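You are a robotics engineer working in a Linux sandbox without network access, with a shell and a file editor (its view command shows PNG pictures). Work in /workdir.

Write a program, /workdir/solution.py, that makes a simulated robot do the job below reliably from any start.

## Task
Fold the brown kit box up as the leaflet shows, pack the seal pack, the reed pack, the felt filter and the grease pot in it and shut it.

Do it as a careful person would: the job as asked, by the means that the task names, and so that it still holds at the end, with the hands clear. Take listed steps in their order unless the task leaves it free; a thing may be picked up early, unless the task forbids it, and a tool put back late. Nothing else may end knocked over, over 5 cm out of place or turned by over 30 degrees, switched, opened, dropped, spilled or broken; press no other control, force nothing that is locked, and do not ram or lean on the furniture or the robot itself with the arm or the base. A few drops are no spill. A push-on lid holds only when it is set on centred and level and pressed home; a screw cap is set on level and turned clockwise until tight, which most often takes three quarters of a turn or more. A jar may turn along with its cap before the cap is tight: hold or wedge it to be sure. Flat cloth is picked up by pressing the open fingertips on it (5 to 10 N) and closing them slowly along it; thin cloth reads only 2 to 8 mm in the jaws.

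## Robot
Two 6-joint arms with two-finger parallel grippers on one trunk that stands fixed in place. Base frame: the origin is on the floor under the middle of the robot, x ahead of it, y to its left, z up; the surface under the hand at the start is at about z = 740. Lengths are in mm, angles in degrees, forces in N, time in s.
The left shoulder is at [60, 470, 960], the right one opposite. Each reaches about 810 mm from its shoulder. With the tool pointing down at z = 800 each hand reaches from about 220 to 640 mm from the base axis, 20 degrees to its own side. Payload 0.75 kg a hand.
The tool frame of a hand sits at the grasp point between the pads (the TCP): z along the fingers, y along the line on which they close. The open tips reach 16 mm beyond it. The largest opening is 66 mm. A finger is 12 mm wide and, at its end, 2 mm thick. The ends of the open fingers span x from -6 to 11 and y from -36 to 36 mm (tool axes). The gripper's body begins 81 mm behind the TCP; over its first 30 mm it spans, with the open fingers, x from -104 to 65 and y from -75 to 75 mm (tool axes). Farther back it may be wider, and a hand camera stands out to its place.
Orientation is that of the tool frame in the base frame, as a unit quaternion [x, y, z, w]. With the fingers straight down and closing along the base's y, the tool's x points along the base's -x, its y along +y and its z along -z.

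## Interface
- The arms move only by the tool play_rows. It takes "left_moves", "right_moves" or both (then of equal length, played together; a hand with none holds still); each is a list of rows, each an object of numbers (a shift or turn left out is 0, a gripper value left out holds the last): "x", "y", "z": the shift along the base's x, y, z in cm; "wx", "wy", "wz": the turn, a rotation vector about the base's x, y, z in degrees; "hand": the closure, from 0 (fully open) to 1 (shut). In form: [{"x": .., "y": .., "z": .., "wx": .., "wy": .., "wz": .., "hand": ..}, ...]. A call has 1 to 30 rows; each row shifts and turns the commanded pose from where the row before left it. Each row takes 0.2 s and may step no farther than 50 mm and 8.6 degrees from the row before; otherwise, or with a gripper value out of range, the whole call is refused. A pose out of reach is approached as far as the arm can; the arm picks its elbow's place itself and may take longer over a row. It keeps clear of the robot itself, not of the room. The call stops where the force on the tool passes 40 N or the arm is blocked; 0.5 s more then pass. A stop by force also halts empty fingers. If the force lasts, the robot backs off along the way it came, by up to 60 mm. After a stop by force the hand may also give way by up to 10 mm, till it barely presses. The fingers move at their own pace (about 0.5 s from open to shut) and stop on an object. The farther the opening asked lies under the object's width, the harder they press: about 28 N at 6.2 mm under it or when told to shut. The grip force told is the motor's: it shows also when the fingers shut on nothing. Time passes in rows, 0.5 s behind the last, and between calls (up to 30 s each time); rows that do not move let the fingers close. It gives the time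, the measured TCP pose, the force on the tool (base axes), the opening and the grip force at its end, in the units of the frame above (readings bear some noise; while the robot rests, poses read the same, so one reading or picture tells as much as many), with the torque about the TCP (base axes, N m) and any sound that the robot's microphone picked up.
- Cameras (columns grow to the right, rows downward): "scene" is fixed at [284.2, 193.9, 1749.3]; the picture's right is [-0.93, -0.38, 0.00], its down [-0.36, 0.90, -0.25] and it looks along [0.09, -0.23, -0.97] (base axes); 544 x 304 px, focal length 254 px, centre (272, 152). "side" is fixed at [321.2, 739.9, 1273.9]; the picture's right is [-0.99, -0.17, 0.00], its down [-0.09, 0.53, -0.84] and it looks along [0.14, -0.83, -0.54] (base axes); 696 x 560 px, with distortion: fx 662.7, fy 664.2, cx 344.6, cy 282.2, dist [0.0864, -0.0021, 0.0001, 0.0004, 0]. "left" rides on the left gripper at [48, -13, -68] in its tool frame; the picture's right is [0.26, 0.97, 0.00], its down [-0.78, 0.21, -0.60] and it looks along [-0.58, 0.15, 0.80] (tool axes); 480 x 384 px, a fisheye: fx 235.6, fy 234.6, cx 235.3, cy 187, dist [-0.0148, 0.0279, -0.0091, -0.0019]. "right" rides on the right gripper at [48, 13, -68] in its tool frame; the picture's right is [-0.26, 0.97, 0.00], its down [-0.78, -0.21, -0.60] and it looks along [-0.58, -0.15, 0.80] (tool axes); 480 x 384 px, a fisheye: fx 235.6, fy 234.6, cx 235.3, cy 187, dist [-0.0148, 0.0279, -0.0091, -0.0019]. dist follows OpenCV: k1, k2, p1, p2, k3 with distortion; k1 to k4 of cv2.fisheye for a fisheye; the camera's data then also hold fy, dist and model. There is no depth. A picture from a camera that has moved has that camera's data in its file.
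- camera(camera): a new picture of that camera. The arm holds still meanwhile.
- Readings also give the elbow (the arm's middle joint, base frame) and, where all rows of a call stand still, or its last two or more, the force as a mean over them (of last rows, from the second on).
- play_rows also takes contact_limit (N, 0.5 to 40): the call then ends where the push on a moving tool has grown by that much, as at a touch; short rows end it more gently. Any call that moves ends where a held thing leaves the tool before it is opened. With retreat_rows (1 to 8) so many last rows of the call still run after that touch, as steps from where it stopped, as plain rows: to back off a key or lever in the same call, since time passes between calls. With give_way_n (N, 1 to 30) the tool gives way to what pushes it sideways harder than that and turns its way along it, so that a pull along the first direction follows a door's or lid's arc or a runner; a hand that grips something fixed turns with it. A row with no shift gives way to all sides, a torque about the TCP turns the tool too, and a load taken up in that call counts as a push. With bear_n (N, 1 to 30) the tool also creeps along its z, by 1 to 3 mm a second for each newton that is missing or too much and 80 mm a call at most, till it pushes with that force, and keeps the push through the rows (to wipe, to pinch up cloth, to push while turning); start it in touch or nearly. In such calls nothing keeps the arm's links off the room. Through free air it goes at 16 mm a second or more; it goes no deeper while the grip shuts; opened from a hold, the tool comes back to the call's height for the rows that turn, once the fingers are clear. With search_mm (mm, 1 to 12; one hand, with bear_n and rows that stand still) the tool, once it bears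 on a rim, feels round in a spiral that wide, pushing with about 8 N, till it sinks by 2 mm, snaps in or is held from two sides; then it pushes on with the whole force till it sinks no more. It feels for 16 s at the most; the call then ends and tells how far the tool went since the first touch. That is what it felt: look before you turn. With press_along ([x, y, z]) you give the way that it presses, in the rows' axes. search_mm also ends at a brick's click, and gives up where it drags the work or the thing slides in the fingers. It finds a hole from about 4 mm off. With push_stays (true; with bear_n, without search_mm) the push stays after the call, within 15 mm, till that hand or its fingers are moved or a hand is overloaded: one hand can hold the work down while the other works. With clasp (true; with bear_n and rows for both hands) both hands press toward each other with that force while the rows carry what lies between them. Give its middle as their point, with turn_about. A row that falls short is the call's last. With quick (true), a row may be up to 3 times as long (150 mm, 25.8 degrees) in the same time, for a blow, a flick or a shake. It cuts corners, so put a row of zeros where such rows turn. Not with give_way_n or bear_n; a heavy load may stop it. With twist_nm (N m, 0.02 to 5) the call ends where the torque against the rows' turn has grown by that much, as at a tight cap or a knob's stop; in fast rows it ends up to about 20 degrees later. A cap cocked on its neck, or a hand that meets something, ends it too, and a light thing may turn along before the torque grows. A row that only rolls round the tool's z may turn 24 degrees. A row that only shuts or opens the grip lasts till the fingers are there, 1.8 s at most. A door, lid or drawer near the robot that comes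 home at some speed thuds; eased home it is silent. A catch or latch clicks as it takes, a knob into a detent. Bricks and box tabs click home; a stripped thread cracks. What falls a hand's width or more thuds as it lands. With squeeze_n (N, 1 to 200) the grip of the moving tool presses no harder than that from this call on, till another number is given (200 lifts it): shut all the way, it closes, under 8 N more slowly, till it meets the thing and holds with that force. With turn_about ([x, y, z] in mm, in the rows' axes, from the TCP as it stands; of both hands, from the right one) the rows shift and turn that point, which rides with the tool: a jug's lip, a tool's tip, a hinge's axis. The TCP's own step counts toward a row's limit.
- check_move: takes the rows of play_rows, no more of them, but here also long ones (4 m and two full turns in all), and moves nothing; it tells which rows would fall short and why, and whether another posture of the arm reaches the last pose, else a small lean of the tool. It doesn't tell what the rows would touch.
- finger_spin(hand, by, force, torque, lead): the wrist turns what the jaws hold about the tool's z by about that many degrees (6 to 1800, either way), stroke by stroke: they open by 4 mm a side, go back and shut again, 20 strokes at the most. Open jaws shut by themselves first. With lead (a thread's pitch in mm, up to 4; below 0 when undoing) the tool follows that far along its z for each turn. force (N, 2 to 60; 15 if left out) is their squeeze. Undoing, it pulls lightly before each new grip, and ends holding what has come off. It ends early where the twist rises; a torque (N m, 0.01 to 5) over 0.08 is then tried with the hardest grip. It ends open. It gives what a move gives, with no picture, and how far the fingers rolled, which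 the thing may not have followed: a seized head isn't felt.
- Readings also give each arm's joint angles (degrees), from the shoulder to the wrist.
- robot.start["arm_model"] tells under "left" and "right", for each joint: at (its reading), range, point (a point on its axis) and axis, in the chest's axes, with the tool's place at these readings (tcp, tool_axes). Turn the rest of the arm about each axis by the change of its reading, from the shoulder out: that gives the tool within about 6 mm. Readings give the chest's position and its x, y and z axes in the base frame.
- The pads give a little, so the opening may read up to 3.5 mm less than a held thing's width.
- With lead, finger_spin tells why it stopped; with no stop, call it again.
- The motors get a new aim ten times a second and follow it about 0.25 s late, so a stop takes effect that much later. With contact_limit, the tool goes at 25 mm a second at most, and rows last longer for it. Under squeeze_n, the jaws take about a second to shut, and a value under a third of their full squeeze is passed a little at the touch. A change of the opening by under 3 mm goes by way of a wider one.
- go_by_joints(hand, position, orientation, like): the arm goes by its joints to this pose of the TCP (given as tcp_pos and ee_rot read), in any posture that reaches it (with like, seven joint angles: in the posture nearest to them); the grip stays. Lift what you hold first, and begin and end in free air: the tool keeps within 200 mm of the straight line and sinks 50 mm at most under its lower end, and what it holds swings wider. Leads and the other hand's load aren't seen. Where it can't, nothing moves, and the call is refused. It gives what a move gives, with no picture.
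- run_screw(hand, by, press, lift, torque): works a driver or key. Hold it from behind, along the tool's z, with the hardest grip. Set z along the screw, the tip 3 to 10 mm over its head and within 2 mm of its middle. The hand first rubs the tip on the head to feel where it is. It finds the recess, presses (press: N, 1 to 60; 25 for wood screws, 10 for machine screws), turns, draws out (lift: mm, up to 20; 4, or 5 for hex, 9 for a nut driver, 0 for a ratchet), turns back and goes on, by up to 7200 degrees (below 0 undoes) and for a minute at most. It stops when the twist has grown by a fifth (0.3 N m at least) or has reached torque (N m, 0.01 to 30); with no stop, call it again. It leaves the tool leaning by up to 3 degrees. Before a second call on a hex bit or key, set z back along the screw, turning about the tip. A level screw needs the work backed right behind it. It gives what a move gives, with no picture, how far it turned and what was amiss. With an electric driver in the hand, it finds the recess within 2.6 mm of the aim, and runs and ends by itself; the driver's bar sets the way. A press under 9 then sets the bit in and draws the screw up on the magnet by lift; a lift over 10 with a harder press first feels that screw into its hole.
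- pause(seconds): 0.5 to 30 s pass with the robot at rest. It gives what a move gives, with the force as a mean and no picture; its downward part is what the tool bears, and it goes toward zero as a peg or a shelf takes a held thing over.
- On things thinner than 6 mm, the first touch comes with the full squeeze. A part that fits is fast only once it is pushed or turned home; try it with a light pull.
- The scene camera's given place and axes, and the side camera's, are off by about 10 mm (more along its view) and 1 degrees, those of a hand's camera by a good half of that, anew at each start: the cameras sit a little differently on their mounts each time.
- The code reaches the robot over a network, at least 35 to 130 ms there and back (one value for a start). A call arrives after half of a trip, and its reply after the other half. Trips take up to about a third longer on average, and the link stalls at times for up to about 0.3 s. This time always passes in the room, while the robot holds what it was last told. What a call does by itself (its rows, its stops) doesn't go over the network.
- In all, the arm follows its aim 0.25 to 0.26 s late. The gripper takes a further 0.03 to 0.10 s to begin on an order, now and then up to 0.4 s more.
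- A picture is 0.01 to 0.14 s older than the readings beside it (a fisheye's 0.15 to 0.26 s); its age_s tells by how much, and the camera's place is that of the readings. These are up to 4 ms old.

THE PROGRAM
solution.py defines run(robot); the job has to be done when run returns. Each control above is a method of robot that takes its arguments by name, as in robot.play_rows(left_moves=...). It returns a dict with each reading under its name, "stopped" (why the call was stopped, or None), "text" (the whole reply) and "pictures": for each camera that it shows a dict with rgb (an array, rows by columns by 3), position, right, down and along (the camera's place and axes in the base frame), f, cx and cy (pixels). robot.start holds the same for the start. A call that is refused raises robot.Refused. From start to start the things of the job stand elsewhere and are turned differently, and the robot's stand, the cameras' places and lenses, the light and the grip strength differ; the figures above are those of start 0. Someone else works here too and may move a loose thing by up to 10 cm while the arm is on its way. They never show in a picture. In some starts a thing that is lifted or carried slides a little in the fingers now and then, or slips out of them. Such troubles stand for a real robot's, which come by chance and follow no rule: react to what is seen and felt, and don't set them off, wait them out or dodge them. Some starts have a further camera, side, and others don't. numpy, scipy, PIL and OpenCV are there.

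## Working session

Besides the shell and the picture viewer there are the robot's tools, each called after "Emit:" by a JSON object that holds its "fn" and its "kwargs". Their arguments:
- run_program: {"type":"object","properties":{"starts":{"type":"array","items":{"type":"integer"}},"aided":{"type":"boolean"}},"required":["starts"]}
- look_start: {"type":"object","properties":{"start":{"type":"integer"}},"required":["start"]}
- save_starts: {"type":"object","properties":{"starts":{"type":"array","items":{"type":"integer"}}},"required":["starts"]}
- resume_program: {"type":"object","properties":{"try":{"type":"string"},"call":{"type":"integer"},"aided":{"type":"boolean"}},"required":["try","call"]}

Start 0 reads:
clock: 0.0
left_tcp_pos: [322.0, 147.6, 1036.3]
left_ee_rot: [0.001, 1.0, 0.005, -0.004]
left_wrist_force: [-0.6, 0.9, -0.1]
left_ft_torque: [0.0, -0.04, 0.03]
left_opening: 66.0
left_finger_force: 0.1
left_joint angles: [50.9, 11.5, 0.0, 79.7, 0.0, 89.6, 50.8]
left_elbow: [135.0, 377.9, 1242.0]
right_tcp_pos: [360.7, -211.0, 997.6]
right_ee_rot: [-0.001, 1.0, -0.003, -0.004]
right_wrist_force: [0.4, -0.1, 0.3]
right_ft_torque: [-0.02, 0.0, 0.0]
right_opening: 66.0
right_finger_force: 0.1
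right_joint angles: [40.7, 8.6, 0.0, 91.1, 0.1, 81.0, 40.6]
right_elbow: [137.9, -403.0, 1248.0]
chest position: [0.1, 0.0, 959.7]
chest axes: [[1.0, -0.0004, 0.0], [0.0004, 1.0, 0.0], [0.0, 0.0, 1.0]]
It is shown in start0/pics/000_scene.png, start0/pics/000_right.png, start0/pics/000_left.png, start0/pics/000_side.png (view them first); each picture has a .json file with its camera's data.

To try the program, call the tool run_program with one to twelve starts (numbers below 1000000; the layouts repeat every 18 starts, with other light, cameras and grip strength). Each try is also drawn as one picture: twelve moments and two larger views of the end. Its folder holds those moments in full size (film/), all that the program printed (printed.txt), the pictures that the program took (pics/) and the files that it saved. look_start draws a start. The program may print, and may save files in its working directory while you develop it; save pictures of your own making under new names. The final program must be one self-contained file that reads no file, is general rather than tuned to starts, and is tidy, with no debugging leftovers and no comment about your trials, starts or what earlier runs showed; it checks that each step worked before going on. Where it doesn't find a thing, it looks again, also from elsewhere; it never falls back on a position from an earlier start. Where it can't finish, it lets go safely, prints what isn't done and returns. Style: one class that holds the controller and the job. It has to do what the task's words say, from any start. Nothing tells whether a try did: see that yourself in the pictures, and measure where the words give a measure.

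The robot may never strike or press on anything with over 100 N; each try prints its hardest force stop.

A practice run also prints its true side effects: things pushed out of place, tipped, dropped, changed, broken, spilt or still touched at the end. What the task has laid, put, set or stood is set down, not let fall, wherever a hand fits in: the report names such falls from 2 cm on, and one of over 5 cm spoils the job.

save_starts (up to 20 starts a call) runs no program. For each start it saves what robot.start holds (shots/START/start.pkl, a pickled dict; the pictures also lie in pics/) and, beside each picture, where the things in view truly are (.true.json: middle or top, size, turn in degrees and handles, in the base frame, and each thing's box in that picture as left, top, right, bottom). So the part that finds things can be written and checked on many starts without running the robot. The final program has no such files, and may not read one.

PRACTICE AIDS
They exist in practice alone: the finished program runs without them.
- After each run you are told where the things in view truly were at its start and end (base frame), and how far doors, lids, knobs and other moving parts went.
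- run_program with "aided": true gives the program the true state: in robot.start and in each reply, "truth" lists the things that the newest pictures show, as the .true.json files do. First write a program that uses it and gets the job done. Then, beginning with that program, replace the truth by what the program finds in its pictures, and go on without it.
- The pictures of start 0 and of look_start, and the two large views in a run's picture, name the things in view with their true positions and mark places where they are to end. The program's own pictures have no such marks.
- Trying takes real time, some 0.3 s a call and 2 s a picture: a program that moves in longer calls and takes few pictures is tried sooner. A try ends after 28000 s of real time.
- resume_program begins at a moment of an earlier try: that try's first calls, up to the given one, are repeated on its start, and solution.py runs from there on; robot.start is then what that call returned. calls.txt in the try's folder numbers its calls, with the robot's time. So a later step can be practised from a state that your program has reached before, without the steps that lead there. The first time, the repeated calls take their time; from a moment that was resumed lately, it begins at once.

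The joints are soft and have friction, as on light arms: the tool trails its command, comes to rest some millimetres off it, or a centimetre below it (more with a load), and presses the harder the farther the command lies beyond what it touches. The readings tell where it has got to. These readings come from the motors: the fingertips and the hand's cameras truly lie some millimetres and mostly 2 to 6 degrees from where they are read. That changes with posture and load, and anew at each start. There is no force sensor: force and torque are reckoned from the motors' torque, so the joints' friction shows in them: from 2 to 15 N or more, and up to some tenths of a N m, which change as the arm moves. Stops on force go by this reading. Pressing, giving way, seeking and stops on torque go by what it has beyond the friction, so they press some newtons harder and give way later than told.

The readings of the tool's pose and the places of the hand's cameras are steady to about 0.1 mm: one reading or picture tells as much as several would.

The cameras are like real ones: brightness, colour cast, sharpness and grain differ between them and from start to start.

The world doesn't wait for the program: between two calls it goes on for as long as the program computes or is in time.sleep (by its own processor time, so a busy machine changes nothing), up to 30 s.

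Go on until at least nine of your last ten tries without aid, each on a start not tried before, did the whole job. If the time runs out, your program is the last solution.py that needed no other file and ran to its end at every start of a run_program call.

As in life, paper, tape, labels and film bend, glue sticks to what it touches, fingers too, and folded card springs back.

```bash
cd /workdir; ls -laR . | head -100; nproc; free -g; python3 -V; python3 -c "import cv2, numpy, scipy; print(cv2.__version__, numpy.__version__, scipy.__version__)"; pip list 2>/dev/null
```

```text
.:
total 16
drwxr-xr-x  4 agent agent 4096 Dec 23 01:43 .
drwxr-xr-x 22 root  root  4096 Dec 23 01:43 ..
drwxr-xr-x  2 agent agent 4096 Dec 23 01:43 pics
drwxr-xr-x  3 agent agent 4096 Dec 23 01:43 start0

./pics:
total 8
drwxr-xr-x 2 agent agent 4096 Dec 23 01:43 .
drwxr-xr-x 4 agent agent 4096 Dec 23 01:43 ..

./start0:
total 12
drwxr-xr-x 3 agent agent 4096 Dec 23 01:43 .
drwxr-xr-x 4 agent agent 4096 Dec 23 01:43 ..
drwxr-xr-x 2 agent agent 4096 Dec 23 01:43 pics

./start0/pics:
total 1376
drwxr-xr-x 2 agent agent   4096 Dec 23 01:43 .
drwxr-xr-x 3 agent agent   4096 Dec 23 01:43 ..
-rw-r--r-- 1 agent agent    274 Jan  1  1970 000_left.json
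-rw-r--r-- 1 agent agent 283037 Jan  1  1970 000_left.png
-rw-r--r-- 1 agent agent    277 Jan  1  1970 000_right.json
-rw-r--r-- 1 agent agent 222191 Jan  1  1970 000_right.png
-rw-r--r-- 1 agent agent    196 Jan  1  1970 000_scene.json
-rw-r--r-- 1 agent agent 240328 Jan  1  1970 000_scene.png
-rw-r--r-- 1 agent agent    275 Jan  1  1970 000_side.json
-rw-r--r-- 1 agent agent 629217 Jan  1  1970 000_side.png
2
               total        used        free      shared  buff/cache   available
Mem:               3           0           3           0           0           3
Swap:              0           0           0
Python 3.13.15
4.12.0 2.3.5 1.16.1
```

View /workdir/start0/pics/000_scene.png

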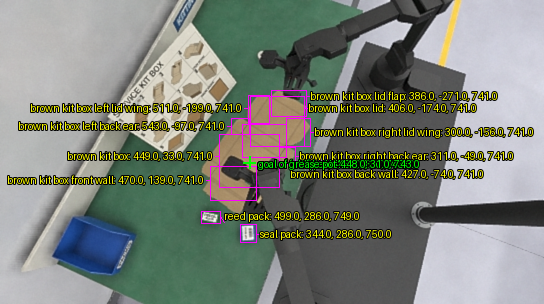

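View /workdir/start0/pics/000_right.png

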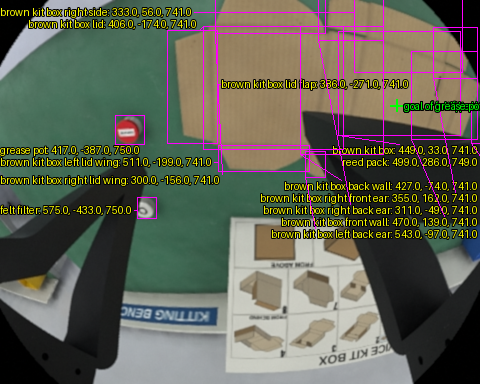

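View /workdir/start0/pics/000_left.png

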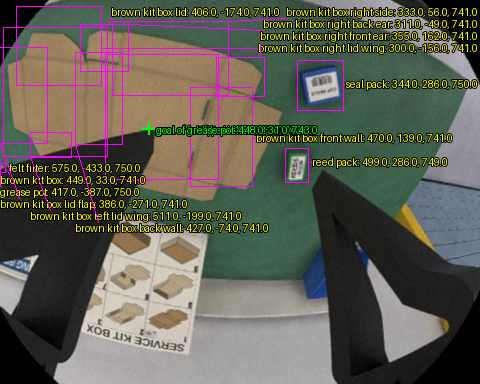

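View /workdir/start0/pics/000_side.png

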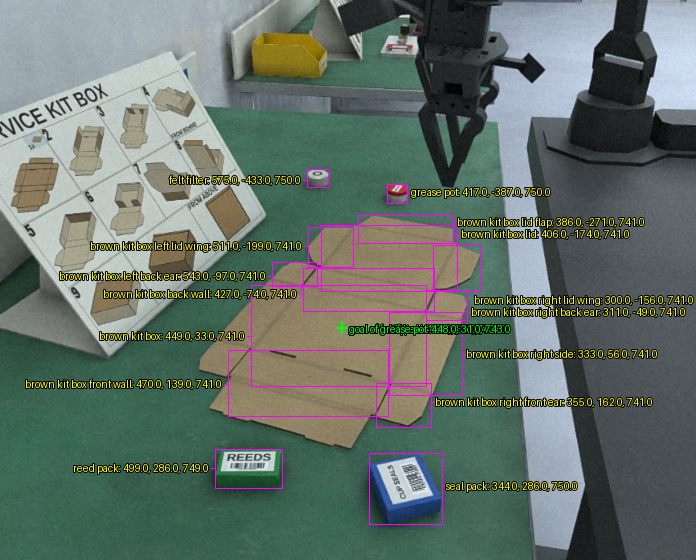

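Emit:
{"fn": "save_starts", "kwargs": {"starts": [0,1,2,3,4,5,6,7,8,9,10,11,12,13,14,15,16,17]}}

```text
shots/0: start.pkl, pics/000_scene.true.json, pics/000_right.true.json, pics/000_left.true.json, pics/000_side.true.json
shots/1: start.pkl, pics/000_scene.true.json, pics/000_right.true.json, pics/000_left.true.json, pics/000_side.true.json
shots/2: start.pkl, pics/000_scene.true.json, pics/000_right.true.json, pics/000_left.true.json, pics/000_side.true.json
shots/3: start.pkl, pics/000_scene.true.json, pics/000_right.true.json, pics/000_left.true.json, pics/000_side.true.json
shots/4: start.pkl, pics/000_scene.true.json, pics/000_right.true.json, pics/000_left.true.json, pics/000_side.true.json
shots/5: start.pkl, pics/000_scene.true.json, pics/000_right.true.json, pics/000_left.true.json, pics/000_side.true.json
shots/6: start.pkl, pics/000_scene.true.json, pics/000_right.true.json, pics/000_left.true.json, pics/000_side.true.json
shots/7: start.pkl, pics/000_scene.true.json, pics/000_right.true.json, pics/000_left.true.json, pics/000_side.true.json
shots/8: start.pkl, pics/000_scene.true.json, pics/000_right.true.json, pics/000_left.true.json, pics/000_side.true.json
shots/9: start.pkl, pics/000_scene.true.json, pics/000_right.true.json, pics/000_left.true.json, pics/000_side.true.json
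shots/10: start.pkl, pics/000_scene.true.json, pics/000_right.true.json, pics/000_left.true.json, pics/000_side.true.json
shots/11: start.pkl, pics/000_scene.true.json, pics/000_right.true.json, pics/000_left.true.json, pics/000_side.true.json
shots/12: start.pkl, pics/000_scene.true.json, pics/000_right.true.json, pics/000_left.true.json, pics/000_side.true.json
shots/13: start.pkl, pics/000_scene.true.json, pics/000_right.true.json, pics/000_left.true.json, pics/000_side.true.json
shots/14: start.pkl, pics/000_scene.true.json, pics/000_right.true.json, pics/000_left.true.json, pics/000_side.true.json
shots/15: start.pkl, pics/000_scene.true.json, pics/000_right.true.json, pics/000_left.true.json, pics/000_side.true.json
shots/16: start.pkl, pics/000_scene.true.json, pics/000_right.true.json, pics/000_left.true.json, pics/000_side.true.json
shots/17: start.pkl, pics/000_scene.true.json, pics/000_right.true.json, pics/000_left.true.json, pics/000_side.true.json
```

```bash
cd /workdir; for f in start0/pics/*.json; do echo $f; cat $f; echo; done
```

```text
start0/pics/000_left.json
{"position": [274.9, 134.9, 1105.2], "right": [-0.2557, 0.9667, 0.0122], "down": [0.7806, 0.1989, 0.5926], "along": [0.5704, 0.1611, -0.8054], "f": 235.6, "cx": 235.3, "cy": 187.0, "fy": 234.6, "dist": [-0.0148, 0.0279, -0.0091, -0.0019], "model": "fisheye", "age_s": 0.169}
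start0/pics/000_right.json
{"position": [313.5, -198.5, 1066.2], "right": [0.2532, 0.9674, -0.0077], "down": [0.7816, -0.1998, 0.5908], "along": [0.5701, -0.1556, -0.8068], "f": 235.6, "cx": 235.3, "cy": 187.0, "fy": 234.6, "dist": [-0.0148, 0.0279, -0.0091, -0.0019], "model": "fisheye", "age_s": 0.171}
start0/pics/000_scene.json
{"position": [284.2, 193.9, 1749.3], "right": [-0.927, -0.3752, 0.0], "down": [-0.3634, 0.8979, -0.2485], "along": [0.0932, -0.2303, -0.9686], "f": 254.2, "cx": 272.0, "cy": 152.0, "age_s": 0.088}
start0/pics/000_side.json
{"position": [321.2, 739.9, 1273.9], "right": [-0.9855, -0.1699, 0.0], "down": [-0.0911, 0.5285, -0.8441], "along": [0.1434, -0.8318, -0.5363], "f": 662.7, "cx": 344.6, "cy": 282.2, "fy": 664.2, "dist": [0.0864, -0.0021, 0.0001, 0.0004, 0], "model": "radial", "age_s": 0.084}
```

```bash
cd /workdir; ls -la shots/0 shots/0/pics; cat shots/0/pics/000_side.true.json | python3 -m json.tool --compact; python3 -c "
import pickle, numpy as np
d=pickle.load(open('shots/0/start.pkl','rb'))
for k,v in d.items():
    if k=='pictures':
        for c,p in v.items():
            print(c,{a:(b.shape if isinstance(b,np.ndarray) and b.ndim>1 else b) for a,b in p.items()})
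    else: print(k,':',v)
"
```

```text
shots/0:
total 2724
drwxr-xr-x  3 agent agent    4096 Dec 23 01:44 .
drwxr-xr-x 20 agent agent    4096 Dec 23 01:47 ..
drwxr-xr-x  2 agent agent    4096 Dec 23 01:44 pics
-rw-r--r--  1 agent agent 2776677 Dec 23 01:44 start.pkl

shots/0/pics:
total 1356
drwxr-xr-x 2 agent agent   4096 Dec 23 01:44 .
drwxr-xr-x 3 agent agent   4096 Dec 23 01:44 ..
-rw-r--r-- 1 agent agent    274 Jan  1  1970 000_left.json
-rw-r--r-- 1 agent agent 273018 Jan  1  1970 000_left.png
-rw-r--r-- 1 agent agent   3307 Jan  1  1970 000_left.true.json
-rw-r--r-- 1 agent agent    277 Jan  1  1970 000_right.json
-rw-r--r-- 1 agent agent 203079 Jan  1  1970 000_right.png
-rw-r--r-- 1 agent agent   3322 Jan  1  1970 000_right.true.json
-rw-r--r-- 1 agent agent    196 Jan  1  1970 000_scene.json
-rw-r--r-- 1 agent agent 229090 Jan  1  1970 000_scene.png
-rw-r--r-- 1 agent agent   3245 Jan  1  1970 000_scene.true.json
-rw-r--r-- 1 agent agent    275 Jan  1  1970 000_side.json
-rw-r--r-- 1 agent agent 636203 Jan  1  1970 000_side.png
-rw-r--r-- 1 agent agent   3364 Jan  1  1970 000_side.true.json
{"time_s":0.0,"things":[{"name":"brown kit box","centre":[449.0,33.0,741.0],"size":[183.0,163.0,3.0],"yaw":168.0,"tilt":0,"foot_top_z":[740.0,743.0],"box":[251,285,426,386]},{"name":"seal pack","centre":[344.0,286.0,750.0],"size":[58.0,54.0,20.0],"yaw":-65.0,"tilt":0,"foot_top_z":[740.0,760.0],"box":[369,453,442,524]},{"name":"brown kit box inside","top":[448.0,31.0,743.0],"size":[156.0,126.0],"yaw":168.0},{"name":"reed pack","centre":[499.0,286.0,749.0],"size":[62.0,34.0,18.0],"yaw":-170.0,"tilt":0,"foot_top_z":[740.0,758.0],"box":[215,449,282,488]},{"name":"felt filter","centre":[575.0,-433.0,750.0],"size":[42.0,41.0,20.0],"yaw":25.0,"tilt":0,"foot_top_z":[740.0,760.0],"box":[307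,169,329,187]},{"name":"grease pot","centre":[417.0,-387.0,750.0],"size":[38.0,37.0,21.0],"yaw":-102.0,"tilt":0,"foot_top_z":[740.0,761.0],"box":[387,184,407,203]},{"name":"brown kit box lid","centre":[406.0,-174.0,741.0],"moves":"turns","axis":[-0.98,0.2,0.0],"pivot":[421.0,-99.0,741.0],"now":0.0,"shut_open":[90.0,0.0],"box":[321,225,457,291]},{"name":"brown kit box lid flap","centre":[386.0,-271.0,741.0],"handles":[[383.0,-285.0,741.0]],"moves":"turns","axis":[-0.98,0.2,0.0],"pivot":[391.0,-249.0,741.0],"now":0.0,"shut_open":[90.0,0.0],"box":[358,215,453,243]},{"name":"brown kit box right lid wing","centre":[300.0,-156.0,741.0],"handles":[[281.0,-165.0,741.0]],"moves":"turns","axis":[0.2,0.98,0.0],"pivot":[321.0,-157.0,741.0],"now":0.0,"shut_open":[90.0,0.0],"box":[433,245,480,290]},{"name":"brown kit box left lid wing","centre":[511.0,-199.0,741.0],"handles":[[524.0,-215.0,741.0]],"moves":"turns","axis":[-0.2,-0.98,0.0],"pivot":[491.0,-192.0,741.0],"now":0.0,"shut_open":[90.0,0.0],"box":[308,227,353,267]},{"name":"brown kit box back wall","centre":[427.0,-74.0,741.0],"moves":"turns","axis":[-0.98,0.2,0.0],"pivot":[432.0,-47.0,741.0],"now":-0.0,"shut_open":[90.0,0.0],"box":[303,268,434,311]},{"name":"brown kit box right front ear","centre":[355.0,162.0,741.0],"handles":[[363.0,183.0,741.0]],"moves":"turns","axis":[0.98,-0.2,0.0],"pivot":[348.0,133.0,741.0],"now":-0.0,"shut_open":[90.0,0.0],"box":[376,383,431,427]},{"name":"brown kit box right back ear","centre":[311.0,-49.0,741.0],"handles":[[311.0,-72.0,741.0]],"moves":"turns","axis":[-0.98,0.2,0.0],"pivot":[317.0,-20.0,741.0],"now":0.0,"shut_open":[90.0,0.0],"box":[426,290,467,320]},{"name":"brown kit box right side","centre":[333.0,56.0,741.0],"moves":"turns","axis":[0.2,0.98,0.0],"pivot":[359.0,51.0,741.0],"now":0.0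,"shut_open":[90.0,0.0],"box":[389,312,462,395]},{"name":"brown kit box front wall","centre":[470.0,139.0,741.0],"moves":"turns","axis":[0.98,-0.2,0.0],"pivot":[465.0,112.0,741.0],"now":-0.0,"shut_open":[90.0,0.0],"box":[228,350,388,416]},{"name":"brown kit box left back ear","centre":[543.0,-97.0,741.0],"handles":[[528.0,-117.0,741.0]],"moves":"turns","axis":[-0.98,0.2,0.0],"pivot":[549.0,-68.0,741.0],"now":0.0,"shut_open":[90.0,0.0],"box":[272,262,317,286]}]}
stopped : None
text : clock: 0.0
left_tcp_pos: [322.0, 147.6, 1036.3]
left_ee_rot: [0.001, 1.0, 0.005, -0.004]
left_wrist_force: [-0.6, 0.9, -0.1]
left_ft_torque: [0.0, -0.04, 0.03]
left_opening: 66.0
left_finger_force: 0.1
left_joint angles: [50.9, 11.5, 0.0, 79.7, 0.0, 89.6, 50.8]
left_elbow: [135.0, 377.9, 1242.0]
right_tcp_pos: [360.7, -211.0, 997.6]
right_ee_rot: [-0.001, 1.0, -0.003, -0.004]
right_wrist_force: [0.4, -0.1, 0.3]
right_ft_torque: [-0.02, 0.0, 0.0]
right_opening: 66.0
right_finger_force: 0.1
right_joint angles: [40.7, 8.6, 0.0, 91.1, 0.1, 81.0, 40.6]
right_elbow: [137.9, -403.0, 1248.0]
chest position: [0.1, 0.0, 959.7]
chest axes: [[1.0, -0.0004, 0.0], [0.0004, 1.0, 0.0], [0.0, 0.0, 1.0]]
clock : 0.0
left_tcp_pos : [322.0, 147.6, 1036.3]
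left_ee_rot : [0.001, 1.0, 0.005, -0.004]
left_wrist_force : [-0.6, 0.9, -0.1]
left_ft_torque : [0.0, -0.04, 0.03]
left_opening : 66.0
left_finger_force : 0.1
left_joint angles : [50.9, 11.5, 0.0, 79.7, 0.0, 89.6, 50.8]
left_elbow : [135.0, 377.9, 1242.0]
right_tcp_pos : [360.7, -211.0, 997.6]
right_ee_rot : [-0.001, 1.0, -0.003, -0.004]
right_wrist_force : [0.4, -0.1, 0.3]
right_ft_torque : [-0.02, 0.0, 0.0]
right_opening : 66.0
right_finger_force : 0.1
right_joint angles : [40.7, 8.6, 0.0, 91.1, 0.1, 81.0, 40.6]
right_elbow : [137.9, -403.0, 1248.0]
chest position : [0.1, 0.0, 959.7]
chest axes : [[1.0, -0.0004, 0.0], [0.0004, 1.0, 0.0], [0.0, 0.0, 1.0]]
scene {'position': array([ 284.2,  193.9, 1749.3]), 'right': array([-0.927 , -0.3752,  0.    ]), 'down': array([-0.3634,  0.8979, -0.2485]), 'along': array([ 0.0932, -0.2303, -0.9686]), 'f': 254.2, 'cx': 272.0, 'cy': 152.0, 'age_s': 0.088, 'rgb': (304, 544, 3)}
right {'position': array([ 313.5, -198.5, 1066.2]), 'right': array([ 0.2532,  0.9674, -0.0077]), 'down': array([ 0.7816, -0.1998,  0.5908]), 'along': array([ 0.5701, -0.1556, -0.8068]), 'f': 235.6, 'cx': 235.3, 'cy': 187.0, 'fy': 234.6, 'dist': array([-0.0148,  0.0279, -0.0091, -0.0019]), 'model': 'fisheye', 'age_s': 0.171, 'rgb': (384, 480, 3)}
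left {'position': array([ 274.9,  134.9, 1105.2]), 'right': array([-0.2557,  0.9667,  0.0122]), 'down': array([0.7806, 0.1989, 0.5926]), 'along': array([ 0.5704,  0.1611, -0.8054]), 'f': 235.6, 'cx': 235.3, 'cy': 187.0, 'fy': 234.6, 'dist': array([-0.0148,  0.0279, -0.0091, -0.0019]), 'model': 'fisheye', 'age_s': 0.169, 'rgb': (384, 480, 3)}
side {'position': array([ 321.2,  739.9, 1273.9]), 'right': array([-0.9855, -0.1699,  0.    ]), 'down': array([-0.0911,  0.5285, -0.8441]), 'along': array([ 0.1434, -0.8318, -0.5363]), 'f': 662.7, 'cx': 344.6, 'cy': 282.2, 'fy': 664.2, 'dist': array([ 0.0864, -0.0021,  0.0001,  0.0004,  0.    ]), 'model': 'radial', 'age_s': 0.084, 'rgb': (560, 696, 3)}
arm_model : {'left': {'at': [50.9, 11.46, 0.0, 79.72, 0.03, 89.59, 50.79], 'range': [[-175.0, 175.0], [-104.0, 70.0], [0.0, 0.0], [2.0, 178.0], [-175.0, 175.0], [-105.0, 126.0], [-175.0, 175.0]], 'point': [[60.0, 470.0, -48.1], [60.0, 470.0, 0.0], [60.0, 470.0, 0.0], [134.4, 378.5, 282.2], [260.5, 223.3, 278.1], [323.5, 145.7, 276.0], [322.6, 146.7, 171.3]], 'axis': [[0.0, 0.0, -1.0], [0.7761, 0.6306, 0.0], [0.0, 0.0, 0.0], [0.7761, 0.6306, 0.0], [-0.6305, 0.7759, 0.0206], [0.7761, 0.6306, -0.0005], [0.0089, -0.0102, 0.9999]], 'slides': [False, False, False, False, False, False, False], 'tcp': [321.8, 147.7, 76.3], 'tool_axes': [[-1.0, 0.0012, 0.0081], [0.0013, 0.9999, 0.0102], [-0.0081, 0.0102, -0.9999]]}, 'right': {'at': [40.71, 8.56, 0.0, 91.13, 0.1, 80.96, 40.55], 'range': [[-175.0, 175.0], [-104.0, 70.0], [0.0, 0.0], [2.0, 178.0], [-175.0, 175.0], [-105.0, 126.0], [-175.0, 175.0]], 'point': [[60.0, -470.0, -48.0], [60.0, -470.0, 0.0], [60.0, -470.0, 0.0], [138.5, -402.5, 287.8], [287.9, -273.9, 254.1], [362.6, -209.6, 237.3], [361.6, -210.2, 132.5]], 'axis': [[0.0, 0.0, 1.0], [-0.6523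, 0.758, 0.0], [0.0, 0.0, 0.0], [-0.6523, 0.758, 0.0], [0.7472, 0.6429, -0.1684], [-0.652, 0.7582, 0.0017], [-0.0098, -0.0062, -0.9999]], 'slides': [False, False, False, False, False, False, False], 'tcp': [360.8, -210.8, 37.5], 'tool_axes': [[-1.0, -0.0017, 0.009], [-0.0018, 1.0, -0.0061], [-0.009, -0.0062, -0.9999]]}}
```

```bash
cd /workdir; mkdir -p dev tmp; cat > dev/summ.py <<'E'
import json,glob,pickle,sys
for s in range(18):
    th={}
    for f in glob.glob(f'shots/{s}/pics/*.true.json'):
        for t in json.load(open(f))['things']: th[t['name']]=t
    d=pickle.load(open(f'shots/{s}/start.pkl','rb'))
    print('==',s,list(d['pictures']),d['chest position'],d['chest axes'][0],d['left_tcp_pos'],d['right_tcp_pos'])
    for n in ['brown kit box','brown kit box inside','seal pack','reed pack','felt filter','grease pot']:
        t=th.get(n)
        if t: print('  ',n,t.get('centre',t.get('top')),t['size'],t['yaw'],t.get('foot_top_z'))
    print('   others',[n.replace('brown kit box ','') for n in th if n not in ['brown kit box','brown kit box inside','seal pack','reed pack','felt filter','grease pot']])
E
python3 dev/summ.py
```

```text
== 0 ['scene', 'right', 'left', 'side'] [0.1, 0.0, 959.7] [1.0, -0.0004, 0.0] [322.0, 147.6, 1036.3] [360.7, -211.0, 997.6]
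   brown kit box [449.0, 33.0, 741.0] [183.0, 163.0, 3.0] 168.0 [740.0, 743.0]
   brown kit box inside [448.0, 31.0, 743.0] [156.0, 126.0] 168.0 None
   seal pack [344.0, 286.0, 750.0] [58.0, 54.0, 20.0] -65.0 [740.0, 760.0]
   reed pack [499.0, 286.0, 749.0] [62.0, 34.0, 18.0] -170.0 [740.0, 758.0]
   felt filter [575.0, -433.0, 750.0] [42.0, 41.0, 20.0] 25.0 [740.0, 760.0]
   grease pot [417.0, -387.0, 750.0] [38.0, 37.0, 21.0] -102.0 [740.0, 761.0]
   others ['lid', 'lid flap', 'right lid wing', 'left lid wing', 'back wall', 'right front ear', 'right back ear', 'right side', 'front wall', 'left back ear']
== 1 ['scene', 'right', 'left', 'side'] [0.1, 0.1, 960.1] [1.0, -0.0004, 0.0] [371.5, 192.4, 1016.4] [362.0, -209.9, 975.8]
   brown kit box [398.0, -40.0, 741.0] [183.0, 163.0, 3.0] -22.0 [740.0, 743.0]
   brown kit box inside [398.0, -38.0, 743.0] [156.0, 126.0] -22.0 None
   seal pack [467.0, 407.0, 750.0] [58.0, 54.0, 20.0] -3.0 [740.0, 760.0]
   reed pack [597.0, 326.0, 749.0] [62.0, 34.0, 18.0] 60.0 [740.0, 758.0]
   felt filter [548.0, -276.0, 750.0] [42.0, 41.0, 20.0] -87.0 [740.0, 760.0]
   grease pot [426.0, -414.0, 750.0] [38.0, 37.0, 21.0] 105.0 [740.0, 761.0]
   others ['inner wall', 'wall top', 'front wall', 'right front ear', 'left lid wing', 'left front ear', 'left back ear', 'lid', 'right side', 'back wall']
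== 2 ['scene', 'right', 'left', 'side'] [-0.1, -0.1, 960.1] [1.0, -0.0004, 0.0] [371.1, 290.5, 994.5] [287.7, -37.9, 1067.0]
   brown kit box [423.0, 137.0, 741.0] [183.0, 163.0, 3.0] 15.0 [740.0, 743.0]
   brown kit box inside [423.0, 138.0, 743.0] [156.0, 126.0] 15.0 None
   seal pack [637.0, 420.0, 750.0] [58.0, 54.0, 20.0] 41.0 [740.0, 760.0]
   reed pack [538.0, 430.0, 749.0] [62.0, 34.0, 18.0] -24.0 [740.0, 758.0]
   felt filter [304.0, -209.0, 750.0] [42.0, 41.0, 20.0] -97.0 [740.0, 760.0]
   grease pot [460.0, -230.0, 750.0] [38.0, 37.0, 21.0] 149.0 [740.0, 761.0]
   others ['lid', 'back wall', 'left lid wing', 'left back ear', 'right lid wing', 'right back ear', 'lid flap', 'left side', 'right side', 'left front ear']
== 3 ['scene', 'right', 'left', 'side'] [0.1, 0.1, 959.9] [1.0, -0.0004, 0.0] [323.3, 144.5, 1011.6] [316.9, -157.8, 1044.4]
   brown kit box [424.0, -60.0, 741.0] [183.0, 163.0, 3.0] 18.0 [740.0, 743.0]
   brown kit box inside [424.0, -58.0, 743.0] [156.0, 126.0] 18.0 None
   seal pack [586.0, 332.0, 750.0] [58.0, 54.0, 20.0] 160.0 [740.0, 760.0]
   reed pack [347.0, 329.0, 749.0] [62.0, 34.0, 18.0] 14.0 [740.0, 758.0]
   felt filter [335.0, -308.0, 750.0] [42.0, 41.0, 20.0] 102.0 [740.0, 760.0]
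   grease pot [501.0, -331.0, 750.0] [38.0, 37.0, 21.0] -69.0 [740.0, 761.0]
   others ['lid', 'left lid wing', 'lid flap', 'back wall', 'right lid wing', 'left back ear', 'left side', 'left front ear', 'right back ear', 'front wall']
== 4 ['scene', 'right', 'left', 'side'] [0.0, 0.0, 960.1] [1.0, -0.0004, 0.0] [282.6, 65.2, 1072.7] [316.2, -159.7, 1053.7]
   brown kit box [447.0, -84.0, 741.0] [183.0, 163.0, 3.0] -6.0 [740.0, 743.0]
   brown kit box inside [447.0, -82.0, 743.0] [156.0, 126.0] -6.0 None
   seal pack [585.0, 364.0, 750.0] [58.0, 54.0, 20.0] 155.0 [740.0, 760.0]
   reed pack [652.0, 276.0, 749.0] [62.0, 34.0, 18.0] 4.0 [740.0, 758.0]
   felt filter [620.0, -360.0, 750.0] [42.0, 41.0, 20.0] 171.0 [740.0, 760.0]
   grease pot [415.0, -458.0, 750.0] [38.0, 37.0, 21.0] 122.0 [740.0, 761.0]
   others ['left front ear', 'left side', 'front wall', 'left back ear', 'wall top', 'inner wall', 'left lid wing', 'back wall', 'lid', 'right front ear']
== 5 ['scene', 'right', 'left', 'side'] [-0.0, 0.1, 960.0] [1.0, -0.0004, 0.0] [264.9, 118.2, 1065.9] [426.4, -217.9, 972.4]
   brown kit box [411.0, -28.0, 741.0] [183.0, 163.0, 3.0] -20.0 [740.0, 743.0]
   brown kit box inside [412.0, -26.0, 743.0] [156.0, 126.0] -20.0 None
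   seal pack [407.0, 456.0, 750.0] [58.0, 54.0, 20.0] -9.0 [740.0, 760.0]
   reed pack [360.0, 333.0, 749.0] [62.0, 34.0, 18.0] 130.0 [740.0, 758.0]
   felt filter [503.0, -375.0, 750.0] [42.0, 41.0, 20.0] -106.0 [740.0, 760.0]
   grease pot [436.0, -301.0, 750.0] [38.0, 37.0, 21.0] 111.0 [740.0, 761.0]
   others ['right front ear', 'inner wall', 'wall top', 'front wall', 'right side', 'left front ear', 'left back ear', 'left side', 'left lid wing', 'right back ear']
== 6 ['scene', 'right', 'left', 'side'] [0.0, 0.1, 960.1] [1.0, -0.0004, 0.0] [406.6, 250.6, 973.8] [422.9, -759.9, 1002.0]
   brown kit box [435.0, 17.0, 741.0] [183.0, 163.0, 3.0] -9.0 [740.0, 743.0]
   brown kit box inside [436.0, 19.0, 743.0] [156.0, 126.0] -9.0 None
   seal pack [593.0, 388.0, 750.0] [58.0, 54.0, 20.0] 161.0 [740.0, 760.0]
   reed pack [331.0, 405.0, 749.0] [62.0, 34.0, 18.0] 2.0 [740.0, 758.0]
   felt filter [650.0, -237.0, 750.0] [42.0, 41.0, 20.0] 83.0 [740.0, 760.0]
   grease pot [589.0, -352.0, 750.0] [38.0, 37.0, 21.0] -14.0 [740.0, 761.0]
   others ['left lid wing', 'lid', 'lid flap', 'left back ear', 'back wall', 'right lid wing', 'right back ear', 'left side', 'right side', 'left front ear']
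== 7 ['scene', 'right', 'left', 'side'] [-0.1, 0.0, 960.0] [1.0, -0.0004, 0.0] [337.1, 109.1, 1012.9] [376.1, -182.4, 1000.5]
   brown kit box [435.0, -75.0, 741.0] [183.0, 163.0, 3.0] 10.0 [740.0, 743.0]
   brown kit box inside [434.0, -73.0, 743.0] [156.0, 126.0] 10.0 None
   seal pack [565.0, 282.0, 750.0] [58.0, 54.0, 20.0] 82.0 [740.0, 760.0]
   reed pack [446.0, 356.0, 749.0] [62.0, 34.0, 18.0] -64.0 [740.0, 758.0]
   felt filter [305.0, -371.0, 750.0] [42.0, 41.0, 20.0] -73.0 [740.0, 760.0]
   grease pot [277.0, -254.0, 750.0] [38.0, 37.0, 21.0] -39.0 [740.0, 761.0]
   others ['left front ear', 'front wall', 'wall top', 'left lid wing', 'lid', 'left side', 'inner wall', 'back wall', 'left back ear', 'lid flap']
== 8 ['scene', 'right', 'left', 'side'] [-0.0, -0.0, 959.9] [1.0, -0.0004, 0.0] [320.5, 151.4, 1056.3] [372.6, -189.9, 1014.8]
   brown kit box [449.0, -10.0, 741.0] [183.0, 163.0, 3.0] -5.0 [740.0, 743.0]
   brown kit box inside [450.0, -9.0, 743.0] [156.0, 126.0] -5.0 None
   seal pack [693.0, 309.0, 750.0] [58.0, 54.0, 20.0] 128.0 [740.0, 760.0]
   reed pack [278.0, 417.0, 749.0] [62.0, 34.0, 18.0] 49.0 [740.0, 758.0]
   felt filter [444.0, -274.0, 750.0] [42.0, 41.0, 20.0] 49.0 [740.0, 760.0]
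   grease pot [439.0, -389.0, 750.0] [38.0, 37.0, 21.0] 123.0 [740.0, 761.0]
   others ['inner wall', 'wall top', 'left front ear', 'front wall', 'left back ear', 'left lid wing', 'right front ear', 'left side', 'back wall', 'lid']
== 9 ['scene', 'right', 'left', 'side'] [0.1, 0.2, 960.0] [1.0, -0.0004, 0.0] [317.2, 158.3, 1044.7] [317.8, -156.4, 1058.1]
   brown kit box [457.0, -41.0, 741.0] [183.0, 163.0, 3.0] -4.0 [740.0, 743.0]
   brown kit box inside [457.0, -39.0, 743.0] [156.0, 126.0] -4.0 None
   seal pack [570.0, 359.0, 750.0] [58.0, 54.0, 20.0] 47.0 [740.0, 760.0]
   reed pack [418.0, 416.0, 749.0] [62.0, 34.0, 18.0] -150.0 [740.0, 758.0]
   felt filter [558.0, -342.0, 750.0] [42.0, 41.0, 20.0] 20.0 [740.0, 760.0]
   grease pot [337.0, -329.0, 750.0] [38.0, 37.0, 21.0] 101.0 [740.0, 761.0]
   others ['left lid wing', 'left back ear', 'left front ear', 'lid', 'left side', 'wall top', 'front wall', 'inner wall', 'back wall', 'lid flap']
== 10 ['scene', 'right', 'left', 'side'] [-0.2, 0.0, 960.1] [1.0, 0.0, 0.0] [315.0, 161.2, 1050.3] [275.0, -91.4, 1059.9]
   brown kit box [428.0, -29.0, 741.0] [183.0, 163.0, 3.0] 24.0 [740.0, 743.0]
   brown kit box inside [428.0, -28.0, 743.0] [156.0, 126.0] 24.0 None
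   seal pack [417.0, 460.0, 750.0] [58.0, 54.0, 20.0] 147.0 [740.0, 760.0]
   reed pack [291.0, 384.0, 749.0] [62.0, 34.0, 18.0] -127.0 [740.0, 758.0]
   felt filter [620.0, -365.0, 750.0] [42.0, 41.0, 20.0] -68.0 [740.0, 760.0]
   grease pot [550.0, -355.0, 750.0] [38.0, 37.0, 21.0] -17.0 [740.0, 761.0]
   others ['lid', 'left side', 'left lid wing', 'lid flap', 'back wall', 'left front ear', 'right lid wing', 'left back ear', 'right back ear', 'front wall']
== 11 ['scene', 'right', 'left', 'side'] [-0.3, 0.0, 959.9] [1.0, -0.0004, 0.0] [324.0, 144.1, 1064.4] [331.5, -123.2, 982.1]
   brown kit box [434.0, -36.0, 741.0] [183.0, 163.0, 3.0] -4.0 [740.0, 743.0]
   brown kit box inside [434.0, -34.0, 743.0] [156.0, 126.0] -4.0 None
   seal pack [582.0, 464.0, 750.0] [58.0, 54.0, 20.0] 66.0 [740.0, 760.0]
   reed pack [444.0, 372.0, 749.0] [62.0, 34.0, 18.0] -78.0 [740.0, 758.0]
   felt filter [494.0, -325.0, 750.0] [42.0, 41.0, 20.0] -32.0 [740.0, 760.0]
   grease pot [707.0, -245.0, 750.0] [38.0, 37.0, 21.0] -163.0 [740.0, 761.0]
   others ['left front ear', 'front wall', 'left side', 'wall top', 'inner wall', 'left back ear', 'right front ear', 'left lid wing', 'back wall', 'right side']
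== 12 ['scene', 'right', 'left', 'side'] [-0.1, 0.1, 960.0] [1.0, -0.0004, 0.0] [327.2, 134.8, 1017.0] [316.1, -159.8, 1072.3]
   brown kit box [409.0, -28.0, 741.0] [183.0, 163.0, 3.0] -171.0 [740.0, 743.0]
   brown kit box inside [409.0, -30.0, 743.0] [156.0, 126.0] -171.0 None
   seal pack [495.0, 354.0, 750.0] [58.0, 54.0, 20.0] -125.0 [740.0, 760.0]
   reed pack [653.0, 356.0, 749.0] [62.0, 34.0, 18.0] -38.0 [740.0, 758.0]
   felt filter [459.0, -431.0, 750.0] [42.0, 41.0, 20.0] 19.0 [740.0, 760.0]
   grease pot [387.0, -447.0, 750.0] [38.0, 37.0, 21.0] -8.0 [740.0, 761.0]
   others ['inner wall', 'wall top', 'front wall', 'right front ear', 'right back ear', 'right side', 'left front ear', 'right lid wing', 'back wall', 'lid']
== 13 ['scene', 'right', 'left', 'side'] [0.1, 0.1, 960.1] [1.0, 0.0, 0.0] [380.4, 173.0, 987.2] [334.5, -115.8, 1015.9]
   brown kit box [422.0, -21.0, 741.0] [183.0, 163.0, 3.0] 10.0 [740.0, 743.0]
   brown kit box inside [422.0, -19.0, 743.0] [156.0, 126.0] 10.0 None
   seal pack [562.0, 315.0, 750.0] [58.0, 54.0, 20.0] 174.0 [740.0, 760.0]
   reed pack [351.0, 366.0, 749.0] [62.0, 34.0, 18.0] 169.0 [740.0, 758.0]
   felt filter [306.0, -240.0, 750.0] [42.0, 41.0, 20.0] -142.0 [740.0, 760.0]
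   grease pot [504.0, -272.0, 750.0] [38.0, 37.0, 21.0] -160.0 [740.0, 761.0]
   others ['lid', 'back wall', 'left lid wing', 'lid flap', 'right lid wing', 'left front ear', 'left side', 'left back ear', 'right back ear', 'front wall']
== 14 ['scene', 'right', 'left', 'side'] [0.0, -0.1, 959.9] [1.0, -0.0004, 0.0] [330.9, 125.9, 995.2] [348.7, -231.7, 1065.5]
   brown kit box [461.0, -44.0, 741.0] [183.0, 163.0, 3.0] 0.0 [740.0, 743.0]
   brown kit box inside [461.0, -42.0, 743.0] [156.0, 126.0] 0.0 None
   seal pack [652.0, 192.0, 750.0] [58.0, 54.0, 20.0] 137.0 [740.0, 760.0]
   reed pack [373.0, 323.0, 749.0] [62.0, 34.0, 18.0] -170.0 [740.0, 758.0]
   felt filter [489.0, -421.0, 750.0] [42.0, 41.0, 20.0] -141.0 [740.0, 760.0]
   grease pot [291.0, -277.0, 750.0] [38.0, 37.0, 21.0] -31.0 [740.0, 761.0]
   others ['left lid wing', 'left back ear', 'lid', 'back wall', 'left side', 'lid flap', 'left front ear', 'inner wall', 'wall top', 'right lid wing']
== 15 ['scene', 'right', 'left', 'side'] [-0.0, 0.0, 960.0] [1.0, -0.0004, 0.0] [369.6, 196.2, 1031.5] [342.8, -88.6, 1017.2]
   brown kit box [470.0, 69.0, 741.0] [183.0, 163.0, 3.0] -178.0 [740.0, 743.0]
   brown kit box inside [470.0, 68.0, 743.0] [156.0, 126.0] -178.0 None
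   seal pack [543.0, 387.0, 750.0] [58.0, 54.0, 20.0] -98.0 [740.0, 760.0]
   reed pack [656.0, 502.0, 749.0] [62.0, 34.0, 18.0] -177.0 [740.0, 758.0]
   felt filter [705.0, -195.0, 750.0] [42.0, 41.0, 20.0] 151.0 [740.0, 760.0]
   grease pot [441.0, -320.0, 750.0] [38.0, 37.0, 21.0] -157.0 [740.0, 761.0]
   others ['right back ear', 'right lid wing', 'right front ear', 'wall top', 'front wall', 'inner wall', 'back wall', 'right side', 'lid', 'lid flap']
== 16 ['scene', 'right', 'left', 'side'] [-0.1, -0.1, 959.8] [1.0, -0.0004, 0.0] [331.4, 125.5, 1051.9] [323.9, -143.0, 1000.6]
   brown kit box [490.0, -49.0, 741.0] [183.0, 163.0, 3.0] 9.0 [740.0, 743.0]
   brown kit box inside [490.0, -47.0, 743.0] [156.0, 126.0] 9.0 None
   seal pack [655.0, 361.0, 750.0] [58.0, 54.0, 20.0] -167.0 [740.0, 760.0]
   reed pack [536.0, 344.0, 749.0] [62.0, 34.0, 18.0] -92.0 [740.0, 758.0]
   felt filter [443.0, -321.0, 750.0] [42.0, 41.0, 20.0] 115.0 [740.0, 760.0]
   grease pot [339.0, -278.0, 750.0] [38.0, 37.0, 21.0] 98.0 [740.0, 761.0]
   others ['left front ear', 'left side', 'left lid wing', 'left back ear', 'front wall', 'wall top', 'lid', 'inner wall', 'back wall', 'lid flap']
== 17 ['scene', 'right', 'left', 'side'] [0.2, -0.1, 960.0] [1.0, -0.0004, 0.0] [381.0, 171.3, 967.4] [333.7, -118.6, 1049.9]
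   brown kit box [489.0, 47.0, 741.0] [183.0, 163.0, 3.0] -12.0 [740.0, 743.0]
   brown kit box inside [490.0, 49.0, 743.0] [156.0, 126.0] -12.0 None
   seal pack [544.0, 427.0, 750.0] [58.0, 54.0, 20.0] -100.0 [740.0, 760.0]
   reed pack [349.0, 318.0, 749.0] [62.0, 34.0, 18.0] -174.0 [740.0, 758.0]
   felt filter [566.0, -299.0, 750.0] [42.0, 41.0, 20.0] -101.0 [740.0, 760.0]
   grease pot [319.0, -215.0, 750.0] [38.0, 37.0, 21.0] -9.0 [740.0, 761.0]
   others ['left back ear', 'left side', 'left lid wing', 'back wall', 'lid', 'left front ear', 'inner wall', 'lid flap', 'wall top', 'front wall']
```

```bash
cd /workdir; python3 -c "
import cv2,numpy as np
ims=[cv2.resize(cv2.imread(f'shots/{s}/pics/000_side.png'),(464,373)) for s in range(12)]
cv2.imwrite('tmp/a.png',np.vstack([np.hstack(ims[i*4:i*4+4]) for i in range(3)]))
ims=[cv2.resize(cv2.imread(f'shots/{s}/pics/000_scene.png'),(544,304)) for s in range(12)]
cv2.imwrite('tmp/b.png',np.vstack([np.hstack(ims[i*3:i*3+3]) for i in range(4)]))
"
```

```text
(no output)
```

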